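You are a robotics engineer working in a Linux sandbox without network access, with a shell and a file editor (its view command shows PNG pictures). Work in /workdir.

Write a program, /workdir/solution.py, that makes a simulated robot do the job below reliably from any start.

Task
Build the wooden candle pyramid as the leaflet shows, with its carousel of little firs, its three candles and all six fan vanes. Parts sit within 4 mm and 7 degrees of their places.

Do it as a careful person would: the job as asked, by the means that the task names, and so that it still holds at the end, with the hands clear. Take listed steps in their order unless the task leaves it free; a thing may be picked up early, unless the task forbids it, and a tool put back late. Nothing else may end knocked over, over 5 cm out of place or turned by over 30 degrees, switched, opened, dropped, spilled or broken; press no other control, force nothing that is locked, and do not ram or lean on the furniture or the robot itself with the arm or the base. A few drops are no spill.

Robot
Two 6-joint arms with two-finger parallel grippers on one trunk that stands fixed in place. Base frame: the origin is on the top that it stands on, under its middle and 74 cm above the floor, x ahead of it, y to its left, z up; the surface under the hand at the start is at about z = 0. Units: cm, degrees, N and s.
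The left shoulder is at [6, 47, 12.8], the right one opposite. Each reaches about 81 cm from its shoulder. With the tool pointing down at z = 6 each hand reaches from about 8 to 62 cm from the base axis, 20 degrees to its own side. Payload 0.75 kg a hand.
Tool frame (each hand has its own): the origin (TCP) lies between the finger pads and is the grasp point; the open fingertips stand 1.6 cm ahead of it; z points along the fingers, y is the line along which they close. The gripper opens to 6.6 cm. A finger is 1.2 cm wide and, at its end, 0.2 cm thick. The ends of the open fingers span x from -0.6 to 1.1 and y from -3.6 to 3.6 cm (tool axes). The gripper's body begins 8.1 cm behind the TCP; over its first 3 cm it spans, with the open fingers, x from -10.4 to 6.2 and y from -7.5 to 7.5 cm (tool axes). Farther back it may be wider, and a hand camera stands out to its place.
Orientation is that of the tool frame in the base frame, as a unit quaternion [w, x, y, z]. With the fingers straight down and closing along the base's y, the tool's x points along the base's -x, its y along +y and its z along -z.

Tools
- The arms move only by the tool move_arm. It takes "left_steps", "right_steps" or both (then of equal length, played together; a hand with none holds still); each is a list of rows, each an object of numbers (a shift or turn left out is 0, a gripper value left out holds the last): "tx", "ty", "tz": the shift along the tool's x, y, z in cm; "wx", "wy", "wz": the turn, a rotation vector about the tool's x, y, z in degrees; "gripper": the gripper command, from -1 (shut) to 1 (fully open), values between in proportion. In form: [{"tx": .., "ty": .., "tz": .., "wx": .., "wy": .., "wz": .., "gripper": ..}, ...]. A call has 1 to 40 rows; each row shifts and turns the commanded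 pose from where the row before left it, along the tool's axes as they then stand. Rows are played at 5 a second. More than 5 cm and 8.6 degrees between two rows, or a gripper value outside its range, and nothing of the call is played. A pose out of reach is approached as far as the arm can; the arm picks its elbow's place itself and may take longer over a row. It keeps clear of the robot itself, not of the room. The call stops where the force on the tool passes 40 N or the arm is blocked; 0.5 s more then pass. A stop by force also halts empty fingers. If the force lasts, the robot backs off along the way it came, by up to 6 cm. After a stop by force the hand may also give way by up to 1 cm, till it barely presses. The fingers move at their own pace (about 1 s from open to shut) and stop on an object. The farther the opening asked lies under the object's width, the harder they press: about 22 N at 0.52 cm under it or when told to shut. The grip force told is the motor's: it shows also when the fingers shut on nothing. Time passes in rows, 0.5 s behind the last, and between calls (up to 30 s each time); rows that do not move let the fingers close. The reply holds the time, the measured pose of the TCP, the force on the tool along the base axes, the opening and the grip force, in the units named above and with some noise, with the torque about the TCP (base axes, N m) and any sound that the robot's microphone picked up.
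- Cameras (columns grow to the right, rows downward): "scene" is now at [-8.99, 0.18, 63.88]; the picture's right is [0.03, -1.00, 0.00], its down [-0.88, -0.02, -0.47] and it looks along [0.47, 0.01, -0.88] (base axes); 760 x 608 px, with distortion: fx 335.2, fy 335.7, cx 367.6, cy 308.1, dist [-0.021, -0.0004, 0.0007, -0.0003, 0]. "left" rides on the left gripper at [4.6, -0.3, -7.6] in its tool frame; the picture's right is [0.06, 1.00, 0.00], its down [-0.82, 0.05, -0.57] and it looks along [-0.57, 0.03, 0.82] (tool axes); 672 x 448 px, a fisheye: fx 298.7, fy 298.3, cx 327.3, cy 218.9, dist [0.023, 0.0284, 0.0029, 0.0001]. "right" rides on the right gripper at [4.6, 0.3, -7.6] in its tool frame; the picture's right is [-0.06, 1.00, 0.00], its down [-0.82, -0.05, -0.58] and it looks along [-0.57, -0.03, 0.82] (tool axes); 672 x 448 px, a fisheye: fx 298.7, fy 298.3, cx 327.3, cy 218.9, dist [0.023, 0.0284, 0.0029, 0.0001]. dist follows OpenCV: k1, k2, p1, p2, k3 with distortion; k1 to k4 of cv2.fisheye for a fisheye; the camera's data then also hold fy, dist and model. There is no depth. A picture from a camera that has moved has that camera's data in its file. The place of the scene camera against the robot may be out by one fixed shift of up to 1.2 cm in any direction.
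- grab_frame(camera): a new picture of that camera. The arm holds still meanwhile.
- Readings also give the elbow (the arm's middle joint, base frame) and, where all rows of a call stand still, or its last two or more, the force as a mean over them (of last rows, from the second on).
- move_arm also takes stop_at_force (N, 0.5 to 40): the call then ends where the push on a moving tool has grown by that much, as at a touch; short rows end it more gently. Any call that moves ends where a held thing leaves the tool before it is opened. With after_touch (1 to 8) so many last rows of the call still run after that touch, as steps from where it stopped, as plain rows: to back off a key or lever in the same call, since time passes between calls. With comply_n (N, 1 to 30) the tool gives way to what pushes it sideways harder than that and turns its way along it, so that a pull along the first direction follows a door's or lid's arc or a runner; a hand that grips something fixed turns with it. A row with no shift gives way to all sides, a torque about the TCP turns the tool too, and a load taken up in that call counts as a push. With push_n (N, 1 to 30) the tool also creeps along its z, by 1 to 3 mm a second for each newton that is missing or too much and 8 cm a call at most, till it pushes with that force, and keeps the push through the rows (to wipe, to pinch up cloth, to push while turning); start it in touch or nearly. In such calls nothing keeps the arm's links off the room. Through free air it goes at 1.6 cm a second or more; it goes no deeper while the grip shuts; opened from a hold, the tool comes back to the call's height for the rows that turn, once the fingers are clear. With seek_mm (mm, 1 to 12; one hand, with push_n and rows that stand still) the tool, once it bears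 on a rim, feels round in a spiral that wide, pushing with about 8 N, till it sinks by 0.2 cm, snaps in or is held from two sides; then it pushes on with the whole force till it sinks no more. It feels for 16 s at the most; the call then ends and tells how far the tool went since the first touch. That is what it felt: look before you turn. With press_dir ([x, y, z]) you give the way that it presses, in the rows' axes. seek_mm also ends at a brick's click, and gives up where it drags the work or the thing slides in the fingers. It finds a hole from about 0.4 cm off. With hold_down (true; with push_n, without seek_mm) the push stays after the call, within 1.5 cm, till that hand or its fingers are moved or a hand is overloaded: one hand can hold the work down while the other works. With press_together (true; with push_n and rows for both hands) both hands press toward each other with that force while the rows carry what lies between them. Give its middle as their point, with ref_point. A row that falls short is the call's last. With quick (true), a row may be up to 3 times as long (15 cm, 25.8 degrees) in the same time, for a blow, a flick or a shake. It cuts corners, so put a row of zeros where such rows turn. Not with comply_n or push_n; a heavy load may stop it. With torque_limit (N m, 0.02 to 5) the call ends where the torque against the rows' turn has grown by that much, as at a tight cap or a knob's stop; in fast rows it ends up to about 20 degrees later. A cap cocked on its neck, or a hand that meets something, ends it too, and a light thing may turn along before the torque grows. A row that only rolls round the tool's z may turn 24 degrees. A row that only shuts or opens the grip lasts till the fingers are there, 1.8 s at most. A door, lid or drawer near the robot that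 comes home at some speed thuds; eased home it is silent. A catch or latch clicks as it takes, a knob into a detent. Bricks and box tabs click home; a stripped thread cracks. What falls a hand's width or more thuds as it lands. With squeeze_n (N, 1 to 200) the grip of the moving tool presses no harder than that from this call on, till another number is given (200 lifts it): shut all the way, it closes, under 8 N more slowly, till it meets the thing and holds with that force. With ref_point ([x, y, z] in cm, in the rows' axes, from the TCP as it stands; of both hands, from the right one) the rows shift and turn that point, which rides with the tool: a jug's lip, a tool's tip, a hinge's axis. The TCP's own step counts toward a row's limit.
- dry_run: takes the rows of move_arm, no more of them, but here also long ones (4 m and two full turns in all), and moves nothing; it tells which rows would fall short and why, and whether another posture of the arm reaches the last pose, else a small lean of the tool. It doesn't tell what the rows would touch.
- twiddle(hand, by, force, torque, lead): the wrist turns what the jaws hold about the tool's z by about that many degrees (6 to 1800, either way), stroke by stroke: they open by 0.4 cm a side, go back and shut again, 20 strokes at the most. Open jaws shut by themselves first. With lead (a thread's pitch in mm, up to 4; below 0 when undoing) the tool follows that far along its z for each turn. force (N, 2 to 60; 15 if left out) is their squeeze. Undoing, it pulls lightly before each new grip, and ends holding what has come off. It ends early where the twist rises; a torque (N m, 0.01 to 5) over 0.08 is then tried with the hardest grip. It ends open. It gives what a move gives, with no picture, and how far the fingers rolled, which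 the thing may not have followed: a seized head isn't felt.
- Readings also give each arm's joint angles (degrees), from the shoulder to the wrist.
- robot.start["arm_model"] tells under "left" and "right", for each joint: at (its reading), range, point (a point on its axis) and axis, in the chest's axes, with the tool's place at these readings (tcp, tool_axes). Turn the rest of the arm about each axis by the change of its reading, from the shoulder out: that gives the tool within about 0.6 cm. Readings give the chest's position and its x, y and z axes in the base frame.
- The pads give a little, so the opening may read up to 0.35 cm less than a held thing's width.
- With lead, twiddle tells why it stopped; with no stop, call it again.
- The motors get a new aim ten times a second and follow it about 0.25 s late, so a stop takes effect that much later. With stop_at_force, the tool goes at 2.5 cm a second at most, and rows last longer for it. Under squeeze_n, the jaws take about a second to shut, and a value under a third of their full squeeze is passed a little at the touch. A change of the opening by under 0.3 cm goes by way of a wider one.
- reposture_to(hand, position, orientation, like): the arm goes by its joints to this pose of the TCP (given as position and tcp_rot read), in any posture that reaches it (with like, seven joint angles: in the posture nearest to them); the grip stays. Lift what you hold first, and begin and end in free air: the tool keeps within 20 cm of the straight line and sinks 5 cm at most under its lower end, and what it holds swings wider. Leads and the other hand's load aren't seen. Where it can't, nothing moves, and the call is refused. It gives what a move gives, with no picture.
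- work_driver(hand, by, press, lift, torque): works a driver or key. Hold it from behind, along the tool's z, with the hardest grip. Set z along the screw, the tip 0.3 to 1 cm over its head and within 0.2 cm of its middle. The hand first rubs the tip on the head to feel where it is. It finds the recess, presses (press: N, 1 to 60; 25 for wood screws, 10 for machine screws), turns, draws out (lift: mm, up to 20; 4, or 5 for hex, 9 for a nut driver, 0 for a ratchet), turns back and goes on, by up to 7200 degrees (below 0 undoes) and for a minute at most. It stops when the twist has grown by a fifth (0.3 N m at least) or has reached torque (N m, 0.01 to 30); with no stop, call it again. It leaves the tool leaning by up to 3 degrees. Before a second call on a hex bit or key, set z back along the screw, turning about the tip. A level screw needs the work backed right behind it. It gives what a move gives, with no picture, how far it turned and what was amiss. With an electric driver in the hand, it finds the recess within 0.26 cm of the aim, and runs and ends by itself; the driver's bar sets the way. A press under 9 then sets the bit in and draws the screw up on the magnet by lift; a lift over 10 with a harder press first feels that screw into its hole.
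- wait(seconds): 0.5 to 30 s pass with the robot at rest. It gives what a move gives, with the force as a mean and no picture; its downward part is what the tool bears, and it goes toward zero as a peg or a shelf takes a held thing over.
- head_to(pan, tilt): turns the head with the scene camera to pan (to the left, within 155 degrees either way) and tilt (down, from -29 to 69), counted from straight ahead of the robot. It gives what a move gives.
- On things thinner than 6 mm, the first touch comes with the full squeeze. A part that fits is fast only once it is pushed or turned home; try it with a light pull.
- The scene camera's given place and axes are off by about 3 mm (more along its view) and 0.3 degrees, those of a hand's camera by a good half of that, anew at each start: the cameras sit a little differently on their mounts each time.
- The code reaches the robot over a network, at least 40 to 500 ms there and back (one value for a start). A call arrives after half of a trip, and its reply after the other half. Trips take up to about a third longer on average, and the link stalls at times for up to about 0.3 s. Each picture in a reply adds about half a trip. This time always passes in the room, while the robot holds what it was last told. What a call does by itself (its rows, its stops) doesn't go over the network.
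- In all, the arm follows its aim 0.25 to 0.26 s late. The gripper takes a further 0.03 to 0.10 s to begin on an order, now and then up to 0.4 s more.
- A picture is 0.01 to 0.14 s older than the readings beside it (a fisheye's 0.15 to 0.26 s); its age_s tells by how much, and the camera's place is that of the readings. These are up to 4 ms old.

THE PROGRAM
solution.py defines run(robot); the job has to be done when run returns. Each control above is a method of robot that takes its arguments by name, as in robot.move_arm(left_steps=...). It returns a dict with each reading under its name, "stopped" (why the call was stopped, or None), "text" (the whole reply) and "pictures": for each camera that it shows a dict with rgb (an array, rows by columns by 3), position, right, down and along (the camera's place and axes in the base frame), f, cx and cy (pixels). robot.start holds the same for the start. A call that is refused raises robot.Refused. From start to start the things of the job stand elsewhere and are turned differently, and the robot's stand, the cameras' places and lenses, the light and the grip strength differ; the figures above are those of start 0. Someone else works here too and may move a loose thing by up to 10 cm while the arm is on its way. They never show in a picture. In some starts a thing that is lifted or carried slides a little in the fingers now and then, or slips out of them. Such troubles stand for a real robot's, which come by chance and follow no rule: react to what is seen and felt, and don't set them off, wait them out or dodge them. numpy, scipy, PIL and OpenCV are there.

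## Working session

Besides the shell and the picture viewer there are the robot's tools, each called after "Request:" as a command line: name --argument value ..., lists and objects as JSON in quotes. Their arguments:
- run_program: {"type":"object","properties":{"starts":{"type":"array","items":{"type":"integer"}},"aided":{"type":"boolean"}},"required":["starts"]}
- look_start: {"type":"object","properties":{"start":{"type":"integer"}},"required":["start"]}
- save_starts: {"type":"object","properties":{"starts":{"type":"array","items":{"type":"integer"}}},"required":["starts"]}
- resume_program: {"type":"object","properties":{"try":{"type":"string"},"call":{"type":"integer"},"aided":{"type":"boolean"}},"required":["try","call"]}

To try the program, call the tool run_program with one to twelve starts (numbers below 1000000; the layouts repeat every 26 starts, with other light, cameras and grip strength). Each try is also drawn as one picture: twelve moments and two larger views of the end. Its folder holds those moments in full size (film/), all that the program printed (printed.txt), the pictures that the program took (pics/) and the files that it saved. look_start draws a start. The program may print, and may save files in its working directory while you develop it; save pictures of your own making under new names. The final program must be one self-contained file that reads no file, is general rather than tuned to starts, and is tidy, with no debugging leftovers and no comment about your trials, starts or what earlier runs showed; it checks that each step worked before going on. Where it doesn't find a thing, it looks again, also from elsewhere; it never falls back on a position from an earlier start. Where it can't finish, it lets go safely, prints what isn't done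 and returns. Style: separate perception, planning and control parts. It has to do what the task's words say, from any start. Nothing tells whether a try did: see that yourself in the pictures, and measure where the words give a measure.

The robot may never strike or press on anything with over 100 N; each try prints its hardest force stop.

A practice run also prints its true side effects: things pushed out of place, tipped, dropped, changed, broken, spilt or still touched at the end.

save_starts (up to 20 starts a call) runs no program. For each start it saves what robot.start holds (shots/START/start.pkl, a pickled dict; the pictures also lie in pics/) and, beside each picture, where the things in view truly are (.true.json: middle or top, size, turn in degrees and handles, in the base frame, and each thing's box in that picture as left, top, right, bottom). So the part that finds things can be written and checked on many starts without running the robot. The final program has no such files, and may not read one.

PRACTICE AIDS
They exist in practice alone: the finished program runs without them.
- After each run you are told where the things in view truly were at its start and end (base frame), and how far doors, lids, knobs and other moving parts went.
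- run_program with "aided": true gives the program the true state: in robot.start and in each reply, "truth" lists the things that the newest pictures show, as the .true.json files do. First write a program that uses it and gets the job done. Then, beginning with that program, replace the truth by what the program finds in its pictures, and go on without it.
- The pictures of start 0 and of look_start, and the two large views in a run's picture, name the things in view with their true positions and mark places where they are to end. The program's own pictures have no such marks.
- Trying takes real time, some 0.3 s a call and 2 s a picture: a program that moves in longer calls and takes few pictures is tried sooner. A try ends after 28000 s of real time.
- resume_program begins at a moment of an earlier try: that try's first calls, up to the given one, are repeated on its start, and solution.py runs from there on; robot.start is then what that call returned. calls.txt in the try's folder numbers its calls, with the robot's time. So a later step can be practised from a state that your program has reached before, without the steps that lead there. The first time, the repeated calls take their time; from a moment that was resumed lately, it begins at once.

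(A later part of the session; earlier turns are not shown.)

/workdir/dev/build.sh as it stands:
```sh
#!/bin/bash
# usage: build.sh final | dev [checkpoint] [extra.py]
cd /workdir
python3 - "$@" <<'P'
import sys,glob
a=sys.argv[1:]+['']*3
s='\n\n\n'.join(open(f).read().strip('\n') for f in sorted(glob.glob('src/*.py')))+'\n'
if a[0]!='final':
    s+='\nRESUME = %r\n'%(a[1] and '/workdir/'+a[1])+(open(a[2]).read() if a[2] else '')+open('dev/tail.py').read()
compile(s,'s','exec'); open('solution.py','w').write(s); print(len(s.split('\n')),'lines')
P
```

```bash
cd /workdir; cat src/50_plan.py | head -300
```

```text
# ======================================================================================
# Planning: free space, grasps, vantage points and routes
# ======================================================================================

STANDOFF = 4.0          # how far back along the fingers the hand waits before and after a grip
HOVER = 1.5             # how far a carried part clears its socket or the table
OPEN = 6.6
GAZE = unit((-0.26, 0, 1))      # where a hand's camera sees past its fingers, in the tool's axes
PITCHES = (-90, -70, -50, -40, -30, -20, -10, 0, 10, 20, 30, 38, 45, 51, 56, 70, 90, 110)
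ENTERED = 0.4           # how far a part has to be in for its socket to guide it
RELAY_COST = 9.0        # of laying a part down in between, against the costs of moves


def finger_tips(width):
    return FINGER_TIPS + np.sign(FINGER_TIPS[:, 1:2]) * (width / 2 - 1) * Y


@lru_cache(maxsize=None)
def hand_probes(width):
    """Points on the hand, beginning with the dense ones on the fingertips."""
    coarse = hand_shape(width).surface(1.2)
    return np.vstack([finger_tips(width), coarse[coarse[:, 2] <= -1.5]])


def arm_points(arm, joints, width):
    """Points on the hand and then on the forearm at these true joint angles."""
    stages = arm.kin.stages(joints)
    elbow = np.linalg.multi_dot(stages[:3])
    hand = elbow @ np.linalg.multi_dot(stages[3:])
    return np.vstack([apply(hand, hand_probes(round(width, 1))), apply(elbow, FOREARM)])


def guard_gap(kin, joints, width):
    """How far the hand, as the robot reads it, is from being stopped short of its arm's foot."""
    points = apply(kin.forward(joints - kin.bias), hand_probes(round(width, 1)))
    beside = np.linalg.norm((points - kin.shoulder)[:, :2], axis=1) - 11.1
    return np.maximum(beside, points[:, 2] - 9.3).min()


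FINGER_TIPS = np.array([point for point in hand_shape(2).surface(0.4) if point[2] > -1.5])
FOREARM = np.array([polar(3.2, a, z) for a in range(0, 360, 40) for z in range(-2, 31, 2)])


class Space:
    """The room that one arm has between the things, the table and the other arm."""

    def __init__(self, world, arms, arm, without=(), extra=()):
        self.arm = arm
        self.load = np.reshape([apply(part.link.pose, part.kind.cloud) for part in world.on(arm)], (-1, 3))
        things = [thing for thing in world.things
                  if thing not in without and thing.host is not arm and thing.kind is not MAT]
        clouds = [thing.cloud for thing in things]
        self.bodies = [(thing.shape, inverse(thing.pose)) for thing in things]
        self.bounds = np.array([(cloud.min(0) - 1, cloud.max(0) + 1) for cloud in clouds])
        clouds += [arm_points(other, other.joints, other.width) for other in arms
                   if other is not arm and other not in without]
        self.tree = cKDTree(np.vstack(clouds + list(extra)), balanced_tree=False)

    def gaps(self, points, most):
        return np.minimum(self.tree.query(points, distance_upper_bound=most)[0],
                          np.minimum(points[:, 2] + 0.15, most))

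    def clearance(self, joints, width, most=3.0):
        """The gaps round the fingertips and round the rest of the arm."""
        gaps = self.gaps(arm_points(self.arm, joints, width), most + 0.5)
        tips = len(FINGER_TIPS)
        return gaps[:tips].min() - 0.08, min(gaps[tips:].min() - 0.5, guard_gap(self.arm.kin, joints, width))

    def tip_gap(self, hand, width):
        """The exact gap round the fingertips; negative where they would press into something."""
        tips = apply(hand, finger_tips(width))
        close = ((tips.max(0) > self.bounds[:, 0]) & (tips.min(0) < self.bounds[:, 1])).all(1)
        return min([tips[:, 2].min() + 0.07] + [shape.distances(apply(back, tips)).min()
                                                for shape, back in compress(self.bodies, close)])

    def crowding(self, stops, give):
        """A cost for passing stops (hand pose, opening), infinite if things must give way more."""
        cost = 0
        for hand, width in stops:
            tips = self.tip_gap(hand, width)
            if tips < -give or (body := self.clearance(self.arm.kin.solve(hand), width)[1]) < -0.1:
                return np.inf
            cost = max(cost, 1.5 * max(1 - tips / 0.6, 0) ** 2 + 2 * max(1 - body / 2.2, 0) ** 2
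                       + 60 * max(0.15 - min(tips, body), 0))
        return cost

    def route(self, goal, width):
        """Postures to pass on the way to a goal; None if it is barred."""
        router = Router(self, goal, width)
        return router.plain(2.5) or router.plain(1.2) or router.winding(1.0)

    def escape(self):
        """If the arm touches something, the posture at the end of the roomiest short way out."""
        start = self.arm.joints
        router = Router(self, start, self.arm.width)
        if router.room(start) > 0.1:
            return []
        return [max(router.exits(start)[1:12],
                    key=lambda end: sum(map(router.room, np.linspace(start, end, 10))))]


class Router:
    """Finds a way between two postures that keeps a margin, which is less near tight ends."""

    def __init__(self, space, goal, width):
        self.space, self.kin, self.width = space, space.arm.kin, width
        self.start, self.goal = space.arm.joints, goal
        self.ends = [(self.kin.forward(joints)[:3, 3], self.room(joints))
                     for joints in (self.start, goal)]

    def room(self, joints, most=3.0):
        load = apply(self.kin.forward(joints), self.space.load)
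        return min(*self.space.clearance(joints, self.width, most),
                   self.space.gaps(load, most + 0.1).min(initial=9) - 0.1)

    def free(self, a, b, margin):
        for joints in between(self.kin, a, b, 1.5, 5):
            place = self.kin.forward(joints)[:3, 3]
            needs = [min(0.7 * gap, gap - 0.1) + 0.15 * max(np.linalg.norm(place - end) - 3, 0)
                     for end, gap in self.ends]
            if self.room(joints, margin + 0.01) < min(margin, *needs):
                return False
        return True

    def exits(self, joints):
        """An end of the way, and postures above and behind it."""
        end = self.kin.forward(joints)
        inward = unit((self.kin.shoulder - end[:3, 3]) * (1, 1, 0))
        shifts = [rise * Z + way for rise in (0, 4, 9, 15, 22)
                  for way in (0 * Z, -6 * end[:3, 2], 8 * inward, 16 * inward)]
        return [joints] + [self.kin.limited(self.kin.solve(shifted(end, shift))) for shift in shifts[1:]]

    def plain(self, margin):
        """The shortest way that leaves by one exit and arrives by another."""
        firsts, lasts = self.exits(self.start), self.exits(self.goal)
        leaves = lru_cache(None)(lambda i: self.free(self.start, firsts[i], margin))
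        arrives = lru_cache(None)(lambda j: self.free(self.goal, lasts[j], margin))
        ways = {(i, j): [first] * (i > 0) + [last] * (j > 0) + [self.goal]
                for i, first in enumerate(firsts) for j, last in enumerate(lasts)}
        for i, j in sorted(ways, key=lambda pair: effort(self.start, *ways[pair])):
            if leaves(i) and arrives(j) and self.free(lasts[j], firsts[i], margin):
                return ways[i, j]
        return None

    def winding(self, margin):
        """A way found by growing random branches from both ends until they meet."""
        rng, trees = np.random.default_rng(0), ([[self.start]], [[self.goal]])
        for side in (0, 1) * 250:
            branch = trees[side][rng.integers(len(trees[side]))]
            step = rng.normal((0, -5, 0, 0, 0, 0), (10, 8, 12, 18, 18, 35)) * rng.uniform(0.3, 1.5)
            joints = self.kin.limited(branch[-1] + step)
            if self.free(branch[-1], joints, margin):
                trees[side].append(branch + [joints])
                other = min(trees[1 - side], key=lambda way: effort(way[-1], joints))
                if self.free(joints, other[-1], margin):
                    return self.straightened((branch + [joints] + other[::-1])[::1 - 2 * side], margin)
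        return None

    def straightened(self, way, margin):
        """The postures of a way after its first one, without those that can be skipped."""
        if len(way) < 3:
            return way[1:]
        reached = next((i for i in range(len(way) - 1, 1, -1) if self.free(way[0], way[i], margin)), 1)
        return [way[reached]] + self.straightened(way[reached:], margin)


def effort(*postures):
    """About how many rows it takes to pass through these postures."""
    return (np.linalg.norm(np.diff(postures, axis=0) * (0.2, 0.2, 0.14, 0.1, 0.1, 0.11), axis=1) + 2).sum()


def duration(kin, a, b, shift=4.2, angle=7.5):
    """How many steps of at most this shift and turn lead from one posture to another."""
    hands = [kin.forward(joints) for joints in np.linspace(a, b, 4)]
    steps = np.array([step_between(*pair) for pair in zip(hands, hands[1:])])
    return max(3 * np.linalg.norm(steps[:, :3], axis=1).max() / shift,
               3 * np.linalg.norm(steps[:, 3:], axis=1).max() / angle, np.abs(b - a).max() / (1.5 * angle))


def between(kin, a, b, shift, angle):
    return np.linspace(a, b, int(np.ceil(duration(kin, a, b, shift, angle))) + 1)[1:]


def backed(hand, distance=STANDOFF):
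    return hand @ pose(-distance * Z)


def parting_width(width):
    """The opening with which the fingers leave a part of this width."""
    return min(width + 0.8, OPEN)


def approach_width(width):
    return min(width + 1.1, OPEN)


def viewing_width(width):
    return min(width + 3.0, OPEN)


class Holds:
    """Ways to hold a kind of part. Each is a row of hand poses that its symmetry makes alike."""

    def __init__(self, kind, grasps, widths, costs):
        self.grasps = kind.twins @ np.array(grasps)[:, None]
        self.widths, self.costs = widths, np.array(costs)


@lru_cache(maxsize=None)
def holds_of(kind):
    rows = []
    for grip in kind.grips:
        for pitch, spin in product(PITCHES, grip.spins):
            grasp = grip.frame @ turn(spin * Z) @ turn((180 - pitch) * Y) @ pose(-grip.pad)
            body = apply(inverse(grasp), np.vstack([kind.cloud, *kind.shape.corners]))
            gaps = hand_shape(grip.width).distances(body)
            to_bulges = gaps[np.abs(body[:, 1]) > grip.width / 2 + 0.25].min(initial=0.5)
            if to_bulges > 0.18 and gaps[body[:, 2] < -1.5].min(initial=1) > 0.25:
                rows.append((grasp, grip.width, grip.cost + 0.5 * ((pitch - grip.pitch) / 50) ** 2
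                             + 12 * (0.5 - to_bulges) ** 2))
    return Holds(kind, *zip(*rows))


def present_hold(part, leeway=0.0):
    """The hold in which a part is now; within some leeway, it may be let go short of its seat."""
    lifts = np.arange(0, leeway + 0.01, 0.2)
    return Holds(part.kind, [pose(lift * Z) @ inverse(part.link.pose) for lift in lifts],
                 [part.host.width + PAD_GIVE] * len(lifts), 5 * lifts)


class End:
    """One end of a move: a part's pose there, and what each hold of it costs one arm.

    The costs begin with the arm's strain; the crowding is added only where it is asked for.
    """

    def __init__(self, space, holds, where, host=None, socket=None, cost=0.0, picking=False):
        self.space, self.holds, self.where, self.picking = space, holds, where, picking
        self.host, self.socket = host, socket
        self.rise = (socket.travel if socket else 0) + HOVER
        self.hands = hands = where @ holds.grasps
        self.costs = np.full(hands.shape[:2], np.inf)
        down = hands[..., 2, 2] < 0.1
        self.costs[down] = cost + hands[down][:, 2, 1] ** 2 + np.maximum.reduce([
            space.arm.kin.strain(stop[down])
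            for stop in (hands, backed(hands), pose(self.rise * Z) @ hands)])
        self.checked = np.zeros(self.costs.shape, bool)

    def hand(self, hold):
        return self.hands[hold, self.costs[hold].argmin()]

    def final(self, hold):
        """Whether the cheapest hand pose of a hold has its crowding in; else it gets it now."""
        index = hold, self.costs[hold].argmin()
        if self.checked[index] or np.isinf(self.costs[index]):
            return True
        hand, width = self.hands[index], self.holds.widths[hold]
        passing = approach_width(width) if self.picking else parting_width(width)
        stops = [(hand, passing), (backed(hand, 1.5), passing),
                 (backed(hand), viewing_width(width) if self.picking else passing)]
        stops += [(shifted(hand, z * Z), width) for z in np.arange(self.rise, 0.5, -3)]
        self.costs[index] += self.space.crowding(stops, 0.4 if self.picking and not self.socket else 0.1)
        self.checked[index] = True
        return False


class Move:
    """Taking a part with one hand at a start, unless it is held, and setting it down at a goal."""

    def __init__(self, part, ends, hold, cost):
        self.part, self.ends, self.cost = part, ends, cost
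        self.start, self.goal = ends[0], ends[-1]
        self.arm, self.width = self.goal.space.arm, self.goal.holds.widths[hold]
        self.hands = [end.hand(hold) for end in ends]


def least_costs(stages):
    """For each hold, a lower bound of the cost of passing one end out of each stage."""
    return stages[0][0].holds.costs + sum(
        np.min([end.costs.min(1) for end in ends], axis=0) for ends in stages)


def cheapest(part, *stages):
    """The cheapest move through one end out of each stage; None if there is none."""
    while True:
        costs = least_costs(stages)
        hold = costs.argmin()
        if np.isinf(costs[hold]):
            return None
        chosen = [min(ends, key=lambda end: end.costs[hold].min()) for ends in stages]
        if all(end.final(hold) for end in chosen):
            return Move(part, chosen, hold, costs[hold])


def best(moves):
    return min(filter(None, moves), key=lambda move: move.cost, default=None)


def takings(part):
    """The (pose, cost) in which a part may be taken: shutting fingers cant or roll a lying one."""
```

```bash
cd /workdir; cat src/50_plan.py | tail -n +301
```

```text
    where = part.pose
    if part.socket or where[2, 2] > 0.95:
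        return [(where, 0)]
    if part.kind.symmetry != ROUND:
        return [(where @ pivot(2 * Z, cant * X), (cant / 20) ** 2) for cant in (0, 14, 28, -14, -28)]
    where = shifted(where, max(-part.cloud[:, 2].min(), 0) * Z) @ turn(heading(where[2]) * Z)
    flips = (0, 180) if part.kind in (SPINDLE, PILLAR) else (0,)
    return [(where @ pivot(part.shape.middle, flip * X) @ pose(way * Y), 5 * abs(way))
            for flip, way in product(flips, (0, 0.4, -0.4))]


def laid_down(kind):
    """How a part rests when it is laid down, and the (pose, cost) from which it gets there."""
    if kind is VANE:
        return kind.rests[0], [
            (pose(height * Z, rot(pitch * Y) @ rot(roll * X)), cost) for roll, pitch, height, cost in (
                (-31, 9.3, 0.3, 0), (-5, 6.5, 0.2, 0), (-55, 2, 0.4, 0.5), (-118, -9.5, 3.5, 4))]
    rest = kind.rests[-1 if kind is FIR else 0]
    return rest, [(shifted(rest, 0.1 * Z), 0)] + [(pose(0.1 * Z), 3)] * (kind in (FIR, CANDLE))


def just_over_table(part, where):
    """A held part's pose, moved up or down until it or a fingertip barely clears the table."""
    tips = apply(inverse(part.link.pose), finger_tips(parting_width(part.host.width)))
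    return shifted(where, (0.1 - apply(where, np.vstack([part.kind.cloud, tips]))[:, 2].min()) * Z)


def hidden_share(arm, hand, spots, screens):
    """The share of some points that screens or the fingers hide from a hand's camera."""
    eye = apply(hand, arm.mount.pose[:3, 3])
    return np.any([shape.hides(apply(back, eye), apply(back, spots))
                   for shape, back in screens + [(hand_shape(OPEN), inverse(hand))]], axis=0).mean()


def roomy(space, options):
    """Of options (cost, hand pose), the hand poses with ample room round them, cheapest first."""
    return (hand for _, hand in sorted(options, key=lambda option: option[0])
            if min(space.clearance(space.arm.kin.solve(hand), OPEN, 4)) > 3)


class Planner:
    """Chooses who takes which part in what way to where, and from where it is watched."""

    def __init__(self, arms, world):
        self.arms, self.world = arms, world
        self.failed = []        # hand poses that have not worked out

    def space(self, arm, without=(), extra=()):
        return Space(self.world, self.arms, arm, without, extra)

    def space_beside(self, helper, move):
        """The room that the idle arm has while the other one is at the ends of a move."""
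        return self.space(helper, [move.arm], [
            arm_points(move.arm, move.arm.kin.solve(stop), OPEN)
            for end, hand in zip(move.ends, move.hands)
            for stop in (hand, backed(hand), shifted(hand, (end.rise + 2) * Z))])

    def wary(self, ends):
        """The ends, with a cost added for hand poses like those that have failed."""
        for end, failed in product(ends, self.failed):
            apart = np.linalg.norm(end.hands[..., :3, :] - failed[:3], axis=-2)
            end.costs += 2 * (apart[..., 3] < STANDOFF + 2) * np.maximum(1 - 2 * apart[..., :3].max(-1), 0)
        return ends

    def starts(self, arm, part):
        """The ends at which an arm may take a part."""
        space, holds = self.space(arm, [part, *self.arms]), holds_of(part.kind)
        ends = [End(space, holds, where, part.host, part.socket, cost, picking=True)
                for where, cost in takings(part)]
        for end in ends:
            swings = np.abs(arm.kin.solve(backed(end.hands)) - arm.joints).max(-1)
            end.costs += 0.3 * np.minimum(swings / 15, 1) + swings / 500
        return self.wary(ends)

    def goals(self, arm, kind, holds):
        """For each vacant socket, the ends at which an arm may set a kind of part into it."""
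        space, ends = self.space(arm, self.arms), []
        for host, socket in self.world.vacancies(kind):
            home = host.pose @ socket.pose
            if socket.turns:
                home = nearest_twin(home, turn(socket.kind.symmetry / 2 * Z), ROUND)
            ends.append(self.wary([End(space, holds, home @ turn(spin * Z), host, socket, abs(spin) / 20)
                                   for spin in (range(-60, 60, 10) if socket.turns else (0,))]))
        return ends

    def first_move(self, kind):
        """The best move for any spare part of a kind; one that lies on the base goes first."""
        base = self.world.of(BASE)[0]
        strays = [part for part in self.world.loose(kind) if part.middle[2] > 2 and overlap(part, base, 0.8)]
        moves = (self.next_move(kind, parts) for parts in (strays, self.world.spare(kind)) if parts)
        return next(filter(None, moves), None)

    def next_move(self, kind, parts):
        """The best move for one of these parts, leaving the others the sockets that they need."""
        spare = self.world.spare(kind)
        goals = {arm: self.goals(arm, kind, holds_of(kind)) for arm in self.arms}
        starts = {(arm, part): self.starts(arm, part) for arm in self.arms for part in spare}
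        table = [[best(cheapest(part, starts[arm, part], goals[arm][i]) for arm in self.arms)
                  for i in range(len(self.world.vacancies(kind)))] for part in spare]
        pairs = linear_sum_assignment([[min(move.cost, RELAY_COST) if move else RELAY_COST + 1
                                        for move in row] for row in table])
        direct = best(table[i][j] for i, j in zip(*pairs) if spare[i] in parts)
        if direct and direct.cost < RELAY_COST:
            return direct
        takes = filter(None, (best(cheapest(part, starts[arm, part]) for arm in self.arms) for part in parts))
        relays = (self.relay(take.part, starts, goals) for take in sorted(takes, key=lambda take: take.cost))
        return best([direct, *islice(filter(None, relays), 1)])

    def free_spots(self, part, count=120):
        """Places and headings on the table, spread evenly, where a part has room to lie."""
        rest = laid_down(part.kind)[0]
        others = np.vstack([thing.cloud for thing in self.world.things
                            if not is_held(thing) and thing.kind is not MAT])
        tree = cKDTree(others[:, :2])
        outline = apply(rest, part.kind.cloud[::len(part.kind.cloud) // 25] - part.shape.middle)
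        outline -= rest[:3, 3]
        spots = [pose((x, y, 0), rot((yaw + 7 * x + 3 * y) * Z))
                 for x, y, yaw in product(range(8, 52, 3), range(-30, 52, 3), range(0, 360, 45))]
        spots = [spot for spot in spots if tree.query(apply(spot, outline)[:, :2])[0].min() > 2.8]
        for mat in self.world.of(MAT) if part.kind.paint == WHITE else ():      # where it shows best
            spots = [spot for spot in spots
                     if (np.abs(step_between(mat.pose, spot)[:2]) < MAT_HALF - 4).all()] or spots
        spots = [spot @ pose(-apply(rest, part.shape.middle) * (1, 1, 0)) for spot in spots]
        order = np.random.default_rng(0).permutation(len(spots))
        middle = [i for i in order if abs(spots[i][1, 3]) < 16][:count // 2]
        return [spots[i] for i in dict.fromkeys([*middle, *order])][:count]

    def relay(self, part, starts, goals):
        """A move that lays a part down where and how it can be taken on to its socket."""
        kind = part.kind
        rest, releases = laid_down(kind)
        spaces = {arm: self.space(arm, [part, *self.arms]) for arm in self.arms}
        if part.host in self.arms:
            firsts = [(part.host, present_hold(part), [])]
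            releases = [(just_over_table(part, where), cost) for where, cost in releases]
        else:
            firsts = [(arm, holds_of(kind), [starts[arm, part]]) for arm in self.arms
                      if cheapest(part, starts[arm, part])]
        options = []
        for spot in self.free_spots(part) if firsts else ():
            there = [stages + [[End(spaces[arm], holds, spot @ where, cost=cost)
                                for where, cost in releases]] for arm, holds, stages in firsts]
            onward = [[[End(spaces[arm], holds_of(kind), spot @ rest, picking=True)],
                       sum(goals[arm], [])] for arm in self.arms]
            options.append((there, onward))

        def bound(legs):
            return sum(min(least_costs(stages).min() for stages in leg) for leg in legs)

        found = []
        while options and len(found) < 4:
            options.sort(key=bound)
            legs = options.pop(0)
            if np.isinf(bound(legs)):
                break
            moves = [best(cheapest(part, *stages) for stages in leg) for leg in legs]
            if all(moves):
                moves[0].cost += 2 * moves[1].cost + RELAY_COST / 2
                found.append(moves[0])
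        return best(found)

    def delivery(self, part, shelve):
        """The move that sets a held part down: in a socket, unless told to shelve it on the table."""
        leeway = min([0.6] + [socket.travel - ENTERED for _, socket in self.world.vacancies(part.kind)])
        sockets = sum(self.goals(part.host, part.kind, present_hold(part, leeway)), [])
        for end in sockets:
            end.costs += 3 * (end.socket is not part.meant_for)
        if sockets and not shelve and (move := cheapest(part, sockets)):
            return move
        goals = {arm: self.goals(arm, part.kind, holds_of(part.kind)) for arm in self.arms}
        return sockets and self.relay(part, {}, goals) or self.unloading(part)

    def unloading(self, part):
        """A move that sets a held part on the table, turned as nearly as may be as it will rest."""
        space, holds = self.space(part.host, self.arms), present_hold(part)
        rest, ends = laid_down(part.kind)[0], []
        slope = rotvec(swing(part.pose[2, :3], rest[2, :3]))
        for spot, share in product(self.free_spots(part, 40), (0, 0.3, 0.6, 1)):
            where = just_over_table(part, spot @ rest @ turn(share * slope))
            ends.append(End(space, holds, where, cost=10 * share))
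        return ends and cheapest(part, ends)

    def vantages(self, arm, target, distances, pitches, rolls=(0,)):
        """The reachable hand poses from which an arm's camera has a point in clear view."""
        outward = heading(target - arm.kin.shoulder)
        hands = np.array([
            pose(target, rot((outward + yaw) * Z) @ rot((180 - pitch) * Y) @ rot(roll * X))
            @ pose(-arm.mount.pose[:3, 3] - distance * GAZE)
            for yaw, pitch, roll, distance in product(range(-75, 76, 15), pitches, rolls, distances)])
        costs = arm.kin.strain(hands)
        return [(cost, hand) for cost, hand in zip(costs, hands) if cost < 0.8]

    def calibration_poses(self, arm, count):
        """Postures, as unlike as may be, in which the hand's camera sees the base."""
        space, target = self.space(arm), self.world.of(BASE)[0].middle
        options = [arm.kin.solve(hand) for aside in (-10 * Y, 10 * Y) for _, hand
                   in self.vantages(arm, target + aside, (28, 36), (0, 20, 40), (-12, 12))]
        options = [joints for joints in options
                   if joints[2] > 30 and abs(joints[3]) < 65 and min(space.clearance(joints, OPEN, 6)) > 5]
        chosen = sorted(options, key=lambda joints: np.abs(joints[[3, 5]]).sum())[:1]
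        while len(chosen) < min(count, len(options)):
            chosen.append(max(options, key=lambda joints: min(
                np.linalg.norm((joints - other) * (2, 2, 2, 1, 1, 0.5)) for other in chosen)))
        return sorted(chosen, key=lambda joints: joints[5])

    def screens(self, subject):
        """What may hide a subject, as (shape, the room's pose in its axes)."""
        return [(thing.shape, inverse(thing.pose)) for thing in self.world.things
                if thing is not subject and thing.kind is not MAT]

    def lookouts(self, arm, spots, distances, subject=None):
        """Hand poses in free air from which an arm's camera sees these points, best first."""
        screens = self.screens(subject)
        return roomy(self.space(arm), [
            (cost + 4 * hidden_share(arm, hand, spots, screens), hand)
            for cost, hand in self.vantages(arm, spots.mean(0), distances, (0, 20, 40, 58))])

    def watch_poses(self, helper, move):
        """Where the idle hand is out of a move's way and sees its end from another side, best first."""
        worker, part, goal = move.arm, move.part, move.goal
        hovering, working = shifted(goal.where, goal.rise * Z), shifted(move.hands[-1], goal.rise * Z)
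        gate, cloud = hovering[:3, 3] - HOVER * Z, part.kind.cloud
        spots = np.vstack([apply(hovering, cloud[np.argsort(np.linalg.norm(cloud, axis=1))[:240:12]]),
                           [gate + polar(1, a, 0.1) for a in range(0, 360, 20)]])
        screens = self.screens(part) + [(hand_shape(round(move.width, 1)), inverse(working))]
        busy_ray = unit(gate - apply(working, worker.mount.pose[:3, 3]))
        options = []
        for cost, hand in self.vantages(helper, gate, (18, 23, 29, 36), (25, 42, 58)) + [
                (-0.5, helper.pose)]:
            ray = gate - apply(hand, helper.mount.pose[:3, 3])
            if angle_between(hand[:3, :3] @ GAZE, ray) < 14:
                options.append((0.5 * cost + 2 * hidden_share(helper, hand, spots, screens)
                                - 1.2 * (unit(ray[:2]) @ working[:2, 1]) ** 2
                                + (unit(ray) @ busy_ray) ** 2 + np.linalg.norm(ray) / 25, hand))
        return roomy(self.space_beside(helper, move), options)
```

```bash
cd /workdir; cat src/40_world.py src/70_steps.py
```

```text
# ======================================================================================
# Perception 5: the world as the cameras have shown it
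# ======================================================================================

TRIM_SPREAD = (0.15, 0.15, 0.15, 0.3, 0.3, 0.3)     # what calibration leaves of a hand's error
SEEN = 0.3                                          # the least support of a thing that is there
GOOD = 0.52                                         # the support of a thing that is well fitted
EVERYTHING = (MAT, BASE, *RACKS, YOKE, HUB, FIR, VANE, PILLAR, SPINDLE, DISC, CANDLE)


def camera_pose(picture):
    axes = np.column_stack([picture['right'], picture['down'], picture['along']])
    return pose(picture['position'], Rotation.from_matrix(axes).as_matrix())


def lineage(thing):
    """A thing and the things that bear it."""
    return [thing] + lineage(thing.host) if isinstance(thing, Thing) else []


def turns(thing):
    return bool(thing.socket and thing.socket.turns)


def is_held(thing):
    return bool(thing.host) and not isinstance(thing.host, Thing)


def support(sights):
    """From 0 to 1: how well the pictures bear out these sights (view, thing); SEEN if hidden."""
    outlines = [o for o in (Outline(*sight) for sight in sights) if len(o) > 5]
    return SEEN + sum((o.support() - SEEN) * len(o) for o in outlines) / max(sum(map(len, outlines)), 25)


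def appraise(sights):
    """How much edge these sights explain beyond chance, and those that are poorly borne out."""
    marks = [(len(o), o.support()) for o in (Outline(*sight) for sight in sights)]
    return (sum(count * (mark - SEEN) for count, mark in marks if count > 5),
            [sight for sight, (count, mark) in zip(sights, marks) if count > 20 and mark < GOOD])


def snapshot(links):
    return {link: (link.pose, link.mean) for link in links}


def restore(state):
    for link in state:
        link.pose, link.mean = state[link]


def exposure(view, thing):
    """The share of a thing that a view should show."""
    return view.unhidden(thing.sample, ignored=[thing]).mean()


class World:
    """All known things, and how far the pyramid has got."""

    def __init__(self):
        self.things = [Thing(TRUNK, np.eye(4))]
        self.refuted = []       # supposed things that a look from near did not bear out

    def of(self, *kinds):
        return [thing for thing in self.things if thing.kind in kinds]

    def on(self, *hosts):
        return [thing for thing in self.things if thing.host in hosts]

    def built(self, *kinds):
        return [thing for thing in self.of(*kinds) if lineage(thing)[-1].kind is BASE]

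    def spare(self, *kinds):
        return [thing for thing in self.of(*kinds) if thing not in self.built(*kinds)]

    def loose(self, *kinds):
        return [thing for thing in self.of(*kinds) if not thing.host]

    def empty_sockets(self, kind):
        return [(host, socket) for host in self.things for socket in host.kind.sockets
                if socket.kind is kind and not any(thing.socket is socket for thing in self.things)]

    def vacancies(self, kind):
        """The pyramid's empty sockets for a kind, as (host, socket)."""
        return [(host, socket) for host, socket in self.empty_sockets(kind)
                if lineage(host)[-1].kind is BASE]

    def to_do(self):
        """The kinds that the pyramid still lacks, in the leaflet's order."""
        return [kind for kind, count in LEAFLET.items() if len(self.built(kind)) < count]

    def missing(self, kind):
        return LEAFLET.get(kind, 1) - len(self.of(kind))

    def forget(self, *things):
        self.things = [other for other in self.things if set(things).isdisjoint(lineage(other))]


class Measurement:
    """Fits things, all that bears them, and the cameras, to views of one moment."""

    def __init__(self, world, views, things):
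        self.world, self.views, self.things = world, views, things
        self.family = list(dict.fromkeys(member for thing in things for member in lineage(thing)))
        self.riders = [thing for thing in world.on(*filter(turns, self.family))]
        self.frame = [thing for thing in self.family if thing not in self.riders]
        self.trims = [view.trim for view in views]
        self.links = [thing.link for thing in self.frame] + self.trims
        self.all_links = self.links + [thing.link for thing in self.riders]
        self.sights = list(product(views, self.frame + self.riders))

    def aim(self, view, reach):
        """Lay a view on the things that stand still."""
        still = dict.fromkeys(self.world.of(BASE, MAT, *RACKS) + [
            thing for thing in self.frame if thing.host and not is_held(thing)])
        capture(list(product([view], still)), [view.trim], reach)
        fit(list(product([view], still)), [view.trim], (5, 3))

    def refine(self):
        fit(list(product(self.views, self.frame)), self.links, (6, 3))
        if self.riders:
            fit(self.sights, self.links, (8, 4))
        fit(self.sights, self.all_links, (3, 2))

    def spins(self, rotor):
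        """The turns of the disc or the hub at which its holes and its parts seem to be."""
        riders = {thing.socket: thing for thing in self.world.on(rotor)}
        angles = np.arange(0, rotor.kind.symmetry, 1.5) - rotor.kind.symmetry / 2
        places, scores = np.array([rotor.pose @ turn(angle * Z) for angle in angles]), 0
        for view in self.views:
            search = Search(view)
            for socket in rotor.kind.sockets:
                mark, paint = ((socket.kind.shape.middle, socket.kind.paint)
                               if socket in riders else ((socket.travel + 0.1) * Z, HOLE))
                points = (places @ socket.pose @ pose(mark))[:, :3, 3]
                seen = view.unhidden(points, rotor, riders.values())
                scores += (search.match_at(paint, points) - 0.5) * seen
        scores = gaussian_filter1d(scores, 1.5, mode='wrap') - np.abs(angles) / 150
        peaks = np.nonzero(scores == maximum_filter1d(scores, 9, mode='wrap'))[0]
        return angles[peaks[np.argsort(-scores[peaks])[:4]]]

    def doubts(self, view, thing):
        """Tries out, one at each turn, the reasons why a view may not bear a thing out."""
        thing = thing.host if thing in self.riders else thing
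        link, own = thing.link, [(view, member) for member in [thing] + self.riders * turns(thing)]
        if turns(thing):
            for spin in (-6, 6, *self.spins(thing)):
                link.pose, link.mean = link.pose @ turn(spin * Z), link.mean @ turn(spin * Z)
                yield
        elif is_held(thing):
            for swivel in (0, -7, 7, -15, 15, -26, 26):
                link.pose, link.mean = pivot(PADS[:3, 3], swivel * Y) @ (link.pose, link.mean)
                yield capture(own, [link], 22)
        elif thing in self.things:
            yield capture(own, [link], 22)
            for bearing in range(0, 360, 60) if thing.socket else ():
                link.pose = link.mean @ turn(polar(2.5 * thing.spread[3], bearing))
                yield
        for trim in self.trims if is_held(thing) else [view.trim]:
            yield capture(own, [trim], 20)

    def run(self, reach):
        for view in self.views:
            self.aim(view, reach)
        for thing in self.things:
            if not thing.host and thing.kind is not BASE:
                capture([(self.views[0], thing)], [thing.link], reach)
        self.refine()
        (merit, poor), best, tried = appraise(self.sights), snapshot(self.all_links), set()
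        while untried := [sight for sight in poor if self.subject(sight) not in tried]:
            sight, start = untried[0], best
            tried.add(self.subject(sight))
            for _ in self.doubts(*sight):
                self.refine()
                result = appraise(self.sights)
                if result[0] > merit + 5:
                    (merit, poor), best = result, snapshot(self.all_links)
                if self.subject(sight) not in map(self.subject, poor):
                    break
                restore(start)
            restore(best)
        self.adopt()

    def subject(self, sight):
        view, thing = sight
        return thing.host if thing in self.riders else thing if turns(thing) else sight

    def adopt(self):
        """Expect each thing where it is now, in so far as it is free to move."""
        for thing in self.frame:
            link = thing.link
            if is_held(thing):
                slid = step_between(PADS, link.pose @ inverse(link.mean) @ PADS) * (1, 0, 1, 0, 1, 0)
                link.mean = nudged(PADS, slid) @ inverse(PADS) @ link.mean
            elif turns(thing):
                link.mean = nearest_twin(link.mean, link.pose, ROUND)
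            elif not thing.host:
                link.mean = link.pose


class Eyes:
    """Takes pictures and keeps the world up to date with them."""

    def __init__(self, robot, arms, world):
        self.robot, self.arms, self.world = robot, arms, world
        self.head_error = Link(np.eye(4), (0.7, 0.7, 0.7, 0.3, 0.3, 0.3))

    def look(self, arm=None):
        """A new view from an arm's camera, or from the head's."""
        name = arm.side if arm else 'scene'
        reply = self.robot.grab_frame(camera=name)
        picture = reply['pictures'][name]
        self.arms[0].readings.update(reply)
        if arm:
            trim, before = Link(np.eye(4), TRIM_SPREAD), arm.trim
            trim.pose, arm.trim = before.pose, trim
            view = View(picture, arm.chain + [arm.mount], trim)
        else:
            trim = Link(np.eye(4), 0.2 * np.array(TRIM_SPREAD))
            view = View(picture, [Link(camera_pose(picture)), self.head_error, trim], trim)
        for thing in self.world.things + self.arms:
            view.add(thing)
        return view

    def discover(self, view, kinds=EVERYTHING):
        """Search a view for those things of these kinds that the world still lacks."""
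        search = Search(view, self.world.refuted)
        for kind in kinds:
            for place in self.world.empty_sockets(kind):
                if self.world.missing(kind) > 0 and search.accept(part := seated(*place), 0.95):
                    self.world.things.append(part)
            if self.world.missing(kind) > 0:
                self.world.things += (search.find_mat() if kind is MAT else
                                      search.find_racked(kind) if kind in RACKS else
                                      search.find(kind, self.world.missing(kind)))

    def landmarks(self):
        return self.world.of(BASE, YOKE, HUB, MAT, *RACKS)

    def register(self, arm, view, first):
        """Lay a hand's view on the landmarks; its first view also sets its offsets and its mount."""
        offsets, sights = arm.kin.offsets, [(view, thing) for thing in self.landmarks()]
        if first:
            capture([(view, arm)], [arm.mount], 14)
            fit([(view, arm)], [arm.mount], (6, 4, 2))
        before, results = snapshot(offsets), []
        for roll in (0, -4, 4, -8, 8) if first else (0, -3, 3):
            restore(before)
            offsets[5].pose = offsets[5].pose @ turn(roll * Z)
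            capture(sights, offsets, 50 if first else 26)
            fit(sights, offsets, (10, 6, 3))
            results.append((support(sights), snapshot(offsets), arm.pose))
        score, fitted, hand = max(results, key=lambda result: result[0])
        restore(fitted if first and score > SEEN else before)
        if score > SEEN:
            view.trim.pose = view.trim.pose @ inverse(arm.pose) @ hand
        return score > SEEN

    def calibrate(self, views):
        """Adjust the joints' offsets, the cameras and the landmarks to all these views at once."""
        links = [thing.link for thing in self.landmarks()] + [view.trim for view in views]
        sights = [(view, thing) for view in views for thing in self.landmarks()]
        for arm in self.arms:
            links += arm.kin.offsets + [arm.kin.foot, arm.mount]
            sights += [(view, arm) for view in views if arm.mount in view.chain][:2]
        fit(sights, links + [self.head_error], (4, 3, 2))
        for arm in self.arms:
            arm.kin.adopt_offsets()
        for thing in self.landmarks():
            thing.link.mean = thing.link.pose

    def discord(self, view):
        """How much a view is at odds with the calibration; above 1, it is not to be trusted."""
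        strain = np.linalg.norm(step_between(np.eye(4), view.trim.pose) / TRIM_SPREAD)
        return strain / 5 + 9 * (support([(view, thing) for thing in self.landmarks()]) < SEEN)

    def measure(self, views, things, reach=12):
        """Refine the poses of things in views of one moment; gives their supports."""
        Measurement(self.world, views, things).run(reach)
        return [support([(view, thing) for view in views]) for thing in things]

    def confirm(self, view, thing):
        """Find a thing again in a view, in whatever way and place it now lies there."""
        before = snapshot([other.link for other in self.world.things])
        self.measure([view], [thing], 14 if view.fisheye else 5)
        del view.things[thing]
        search = Search(view)
        score = search.judge(thing, search.evidence(thing.kind))
        if not thing.socket and score < 1.35:
            for other in search.find(thing.kind):
                del view.things[other]
                if search.scores[other] > score + 0.3 * (thing.kind not in LEAFLET):
                    score = search.scores[other]
                    alike = 180 if thing.kind in RACKS else thing.kind.symmetry
                    thing.put(nearest_twin(other.pose, thing.pose, alike), other.spread)
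        view.add(thing)
        seen = self.measure([view], [thing], 4)[0]
        if score > 0.6 or seen > (SEEN if thing.socket else GOOD):
            return True
        restore(before)
        return False

    def review(self, view, doubtful=()):
        """Follow moved things, find new and doubtful ones afresh, and give those that seem gone."""
        for thing in doubtful:
            if exposure(view, thing) > 0.7:
                self.world.forget(thing)
                del view.things[thing]
        sights = [(view, thing) for thing in self.landmarks()]
        capture(sights, [view.trim], 8)
        fit(sights, [view.trim])
        gone = [thing for thing in self.world.of(BASE, *RACKS, *LEAFLET)
                if not is_held(thing) and exposure(view, thing) > 0.7
                and support([(view, thing)]) < SEEN and not self.confirm(view, thing)]
        self.discover(view)
        return gone
# ======================================================================================
# Control 2: the steps that move one part
# ======================================================================================

PARKS = {'left': (25, 43, 28), 'right': (25, -36, 28)}
GAP = 0.45              # how far before its socket a part is lined up
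PRESS = 0.9             # how far beyond a touch the soft arm is aimed to press lightly
HOME = 0.2              # how far above its seat a part still counts as home
PEG = 1.3               # the length of a pillar's peg


def sideways(step):
    return np.hypot(step[0], step[1])


class Hands:
    """Moves parts with one hand while the other one's camera watches."""

    def __init__(self, arms, world, eyes, planner):
        self.arms, self.world, self.eyes, self.planner = arms, world, eyes, planner

    def other(self, arm):
        return self.arms[arm is self.arms[0]]

    def can_go(self, arm, hand, width=None):
        """Travel to a hand pose, if there is a free way."""
        route = self.planner.space(arm).route(arm.kin.solve(hand), max(arm.width, width or 0))
        if route and not (near(hand, arm.pose, 0.3, 1) and abs((width or arm.width) - arm.width) < 0.5):
            arm.travel(route, width)
        return bool(route)

    def go(self, arm, hand, width=None):
        """Travel to a hand pose, with the other arm parked first if it bars the way."""
        other = self.other(arm)
        if not (self.can_go(arm, hand, width) or
                self.can_go(other, self.parking(other)) and self.can_go(arm, hand, width)):
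            self.planner.failed.append(hand)
            raise Setback(f'the {arm.side} arm has no free way')

    def parking(self, arm):
        place = np.array(PARKS[arm.side], float)
        return pose(place, rot(heading(place - arm.kin.shoulder) * Z) @ rot(180 * Y))

    def park(self, *arms):
        for arm in arms:
            self.go(arm, self.parking(arm))

    def make_way(self, move):
        """Park the idle arm if it stands in the way of a move."""
        helper = self.other(move.arm)
        if min(self.planner.space_beside(helper, move).clearance(helper.joints, helper.width)) < 2.5:
            self.park(helper)

    def watch(self, move):
        """Let the idle hand watch a move's end if it can; gives the arms that will see it."""
        helper = self.other(move.arm)
        if any(self.can_go(helper, hand, OPEN)
               for hand in islice(self.planner.watch_poses(helper, move), 4)):
            return [move.arm, helper]
        self.make_way(move)
        return [move.arm]

    def peek(self, arm, spots, distances, subject=None):
        """A view of some points from a hand that goes there for it; None if it cannot."""
        hands = islice(self.planner.lookouts(arm, spots, distances, subject), 3)
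        if not self.world.on(arm) and any(self.can_go(arm, hand, OPEN) for hand in hands):
            return self.eyes.look(arm)
        return None

    def examine(self, thing):
        """Look at a thing from near, with either hand in turn, and forget it if it is not there."""
        for arm in self.arms:
            self.park(self.other(arm))
            view = self.peek(arm, thing.sample, (20, 28), thing)
            if view and self.eyes.confirm(view, thing):
                return
        self.world.forget(thing)
        raise Setback(f'a {thing.kind.name} is not in its place')

    def approach(self, move):
        """Stand off from a part, planning the move anew each time that it is seen from near."""
        part = move.part
        for _ in range(4):
            arm = move.arm
            self.make_way(move)
            self.go(arm, backed(move.hands[0]), viewing_width(move.width))
            if not self.eyes.confirm(self.eyes.look(arm), part):
                self.world.forget(part)
                self.world.refuted.append(part)
                raise Setback(f'the {part.kind.name} is not where it was')
            move = self.planner.next_move(part.kind, [part])
            if not move:
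                break
            if move.arm is arm and near(backed(move.hands[0]), arm.pose, 1.5, 13):
                return move
        raise Setback(f'the {part.kind.name} cannot be taken as it lies')

    def pick(self, move):
        move = self.approach(move)
        arm, part = move.arm, move.part
        self.grasp(move, move.hands[0], move.start.where)
        part.meant_for = move.goal.socket
        arm.follow(arm.line(shifted(arm.pose, move.start.rise * Z), 0.6))
        self.check_hold(part, [arm])

    def grasp(self, move, hand, where):
        """Advance to a hand pose and shut on the move's part, which should then be in this pose."""
        arm, part = move.arm, move.part
        arm.reach(backed(hand, STANDOFF - 1), approach_width(move.width), 0.3)
        arm.reach(hand)
        if near(hand, arm.pose, 0.7, 6):
            arm.shut()
        if abs(arm.width + PAD_GIVE - move.width) > 0.2 + 0.08 * move.width:
            self.planner.failed.append(hand)
            self.leave(arm, approach_width(max(move.width, arm.width)))
            raise Setback(f'the fingers missed the {part.kind.name}')
        part.put(arm.pose @ inverse(hand) @ where, IN_HAND, arm, about=arm.pose @ PADS)

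    def check_hold(self, part, watchers, marks=()):
        """See how a part sits in the fingers, and where it is against some other things."""
        views = [self.eyes.look(arm) for arm in watchers]
        supports = self.eyes.measure(views, [part, *marks])
        if part.host.width < EMPTY:
            raise Setback(f'the {part.kind.name} has left the fingers')
        for thing, seen in zip([part, *marks[:1]], supports):
            if seen < 0.6 * SEEN:
                raise Setback(f'the {thing.kind.name} is not seen where it should be')

    def leave(self, arm, width):
        arm.let_go(width)
        arm.follow(arm.line(backed(arm.pose)))

    def deliver(self, part, shelve=False):
        """Set a held part into its socket, or else lay it down to be taken in a better way."""
        move = self.planner.delivery(part, shelve)
        if not move:
            raise Setback(f'the {part.kind.name} cannot be set down as it is held')
        self.make_way(move)
        self.go(move.arm, shifted(move.hands[0], move.goal.rise * Z))
        if move.goal.socket:
            self.fit_in(move, self.watch(move))
        else:
            self.lay_down(move)

    def lay_down(self, move):
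        arm, part = move.arm, move.part
        self.check_hold(part, [arm])
        down = just_over_table(part, part.pose) @ inverse(part.link.pose)
        arm.follow(arm.line(down, 0.5), free=False)
        part.put(part.pose, PROPPED)
        self.leave(arm, viewing_width(move.width))
        if not self.eyes.confirm(self.eyes.look(arm), part):
            self.world.forget(part)

    def fit_in(self, move, watchers):
        """Bring a part home and let it go; if the fingers kept it short, take it higher up for the rest."""
        for regrips in (2, 1, 0):
            self.bring_home(move, watchers)
            hand = move.arm.pose
            self.release(move, watchers)
            if self.height(move) < HOME or not regrips:
                break
            self.grasp(move, shifted(hand, min(self.height(move) + 0.1, 0.5) * Z), move.part.pose)

    def release(self, move, watchers):
        """Let a part go in its socket, and see how it sits there."""
        part, socket, short = move.part, move.goal.socket, self.height(move)
        short *= short > HOME
        part.put(self.stations(move)[-1] @ pose(short / 2 * Z) @ socket.droop,
                 socket.spread + short * np.eye(6)[2], move.goal.host, socket)
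        self.leave(move.arm, parting_width(move.width))
        if self.eyes.measure([self.eyes.look(watcher) for watcher in watchers], [part])[0] <= SEEN:
            self.examine(part)

    def height(self, move):
        """How far a move's part is above its seat."""
        return step_between(self.stations(move)[-1], move.part.pose)[2]

    def stations(self, move):
        """The poses in which a part meets what it goes into or onto, and then its pose at home."""
        part, socket = move.part, move.goal.socket
        home = nearest_twin(move.goal.host.pose @ socket.pose, part.pose,
                            ROUND if socket.turns else part.kind.symmetry)
        if part.kind is YOKE:
            tip = apply(self.world.built(SPINDLE)[0].pose, 2 * SPINDLE.shape.middle)
            return [pose(tip, home[:3, :3]), home @ pose(PEG * Z), home]
        return [home @ pose(socket.travel * Z), home]

    def ahead(self, move):
        """The stations that the part has yet to pass, the last one being its home."""
        *gates, home = self.stations(move)
        steps = [step_between(gate, move.part.pose) for gate in gates]
        return [gate for gate, step in zip(gates, steps)
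                if step[2] > -ENTERED or sideways(step) > 1] + [home]

    def bring_home(self, move, watchers):
        """Look, line up and push by turns, until the part is home, or nearly so and goes no further."""
        arm, part, before = move.arm, move.part, np.inf
        nearly = np.clip(move.goal.socket.travel / 2, 1, 3)
        marks = [move.goal.host] + (self.world.built(SPINDLE, PILLAR) if part.kind is YOKE else [])
        for _ in range(10):
            self.check_hold(part, watchers, marks)
            (station, *further), height = self.ahead(move), self.height(move)
            if not further and (height < HOME or before - 0.1 < height < nearly):
                return
            if not further or self.line_up(part, station):
                self.push(move)
            before = height
        self.planner.failed.append(arm.pose)
        raise Setback(f'the {part.kind.name} does not go in')

    def line_up(self, part, gate):
        """Bring a part just before a gate; tells whether it is there without another look."""
        arm, ready = part.host, gate @ pose(GAP * Z)
        hand, miss = ready @ inverse(part.link.pose), step_between(ready, part.pose)
        if sideways(miss) > 2 or not near(ready, part.pose, 9, 14) or arm.kin.slack(arm.kin.solve(hand)) < -4:
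            raise Setback(f'the {part.kind.name} is far from where it was meant to be')
        if miss[2] < 0.1 - GAP:
            arm.follow(arm.line(shifted(arm.pose, (0.4 - miss[2]) * Z)))
            return False
        if sideways(miss) < 0.06 and near(ready, part.pose, 0.3, 1.5):
            return True
        close = near(ready, part.pose, 0.8, 3)
        miss = arm.settle(hand, part.link.pose[:3, 3], 0.07 if close else 0.2)
        return close and sideways(miss) < 0.2

    def push(self, move):
        """Press a part on through its next station, stirring it round if it does not yield."""
        arm, part = move.arm, move.part
        station, *further = self.ahead(move)
        grasp = inverse(part.link.pose)
        pressed = station @ pose(-(PRESS if further else 0.5 * PRESS) * Z) @ grasp
        through = -ENTERED - 0.05 if further else 1
        arm.follow(arm.line(pressed, 0.3 if further else 0.8), free=False)
        if step_between(station, part.pose)[2] > through:
            arm.stir(shifted(pressed, (arm.pose[2, 3] - PRESS - pressed[2, 3]) * Z))
        if len(further) == 1 and step_between(station, part.pose)[2] < through:
            self.push(move)

    def disengage(self):
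        """After a setback: see whether a hand still has its part, and draw part and hands clear."""
        for part in self.world.on(*self.arms):
            arm = part.host
            arm.shut()
            gates = [host.pose @ socket.pose @ pose(socket.travel * Z)
                     for host, socket in self.world.vacancies(part.kind)]
            rise = HOVER + max([0] + [gate[2, 3] - part.pose[2, 3] for gate in gates
                                      if sideways(step_between(gate, part.pose)) < 6])
            arm.follow(arm.line(shifted(arm.pose, rise * Z), 0.8))
            if arm.width < EMPTY:
                self.world.forget(part)
        for arm in self.arms:
            if way := self.planner.space(arm).escape():
                arm.travel(way)
```

```bash
cd /workdir; dev/build.sh final; cp solution.py dev/final_0725.py; python3 -m pyflakes solution.py 2>&1 | head; awk '{ if (length($0)>110) c++ } END {print c+0, "lines >110"}' solution.py; awk '{ if (length($0)>100) c++ } END {print c+0, "lines >100"}' solution.py
```

```text
2652 lines
python3.13: No module named pyflakes
0 lines >110
50 lines >100
```

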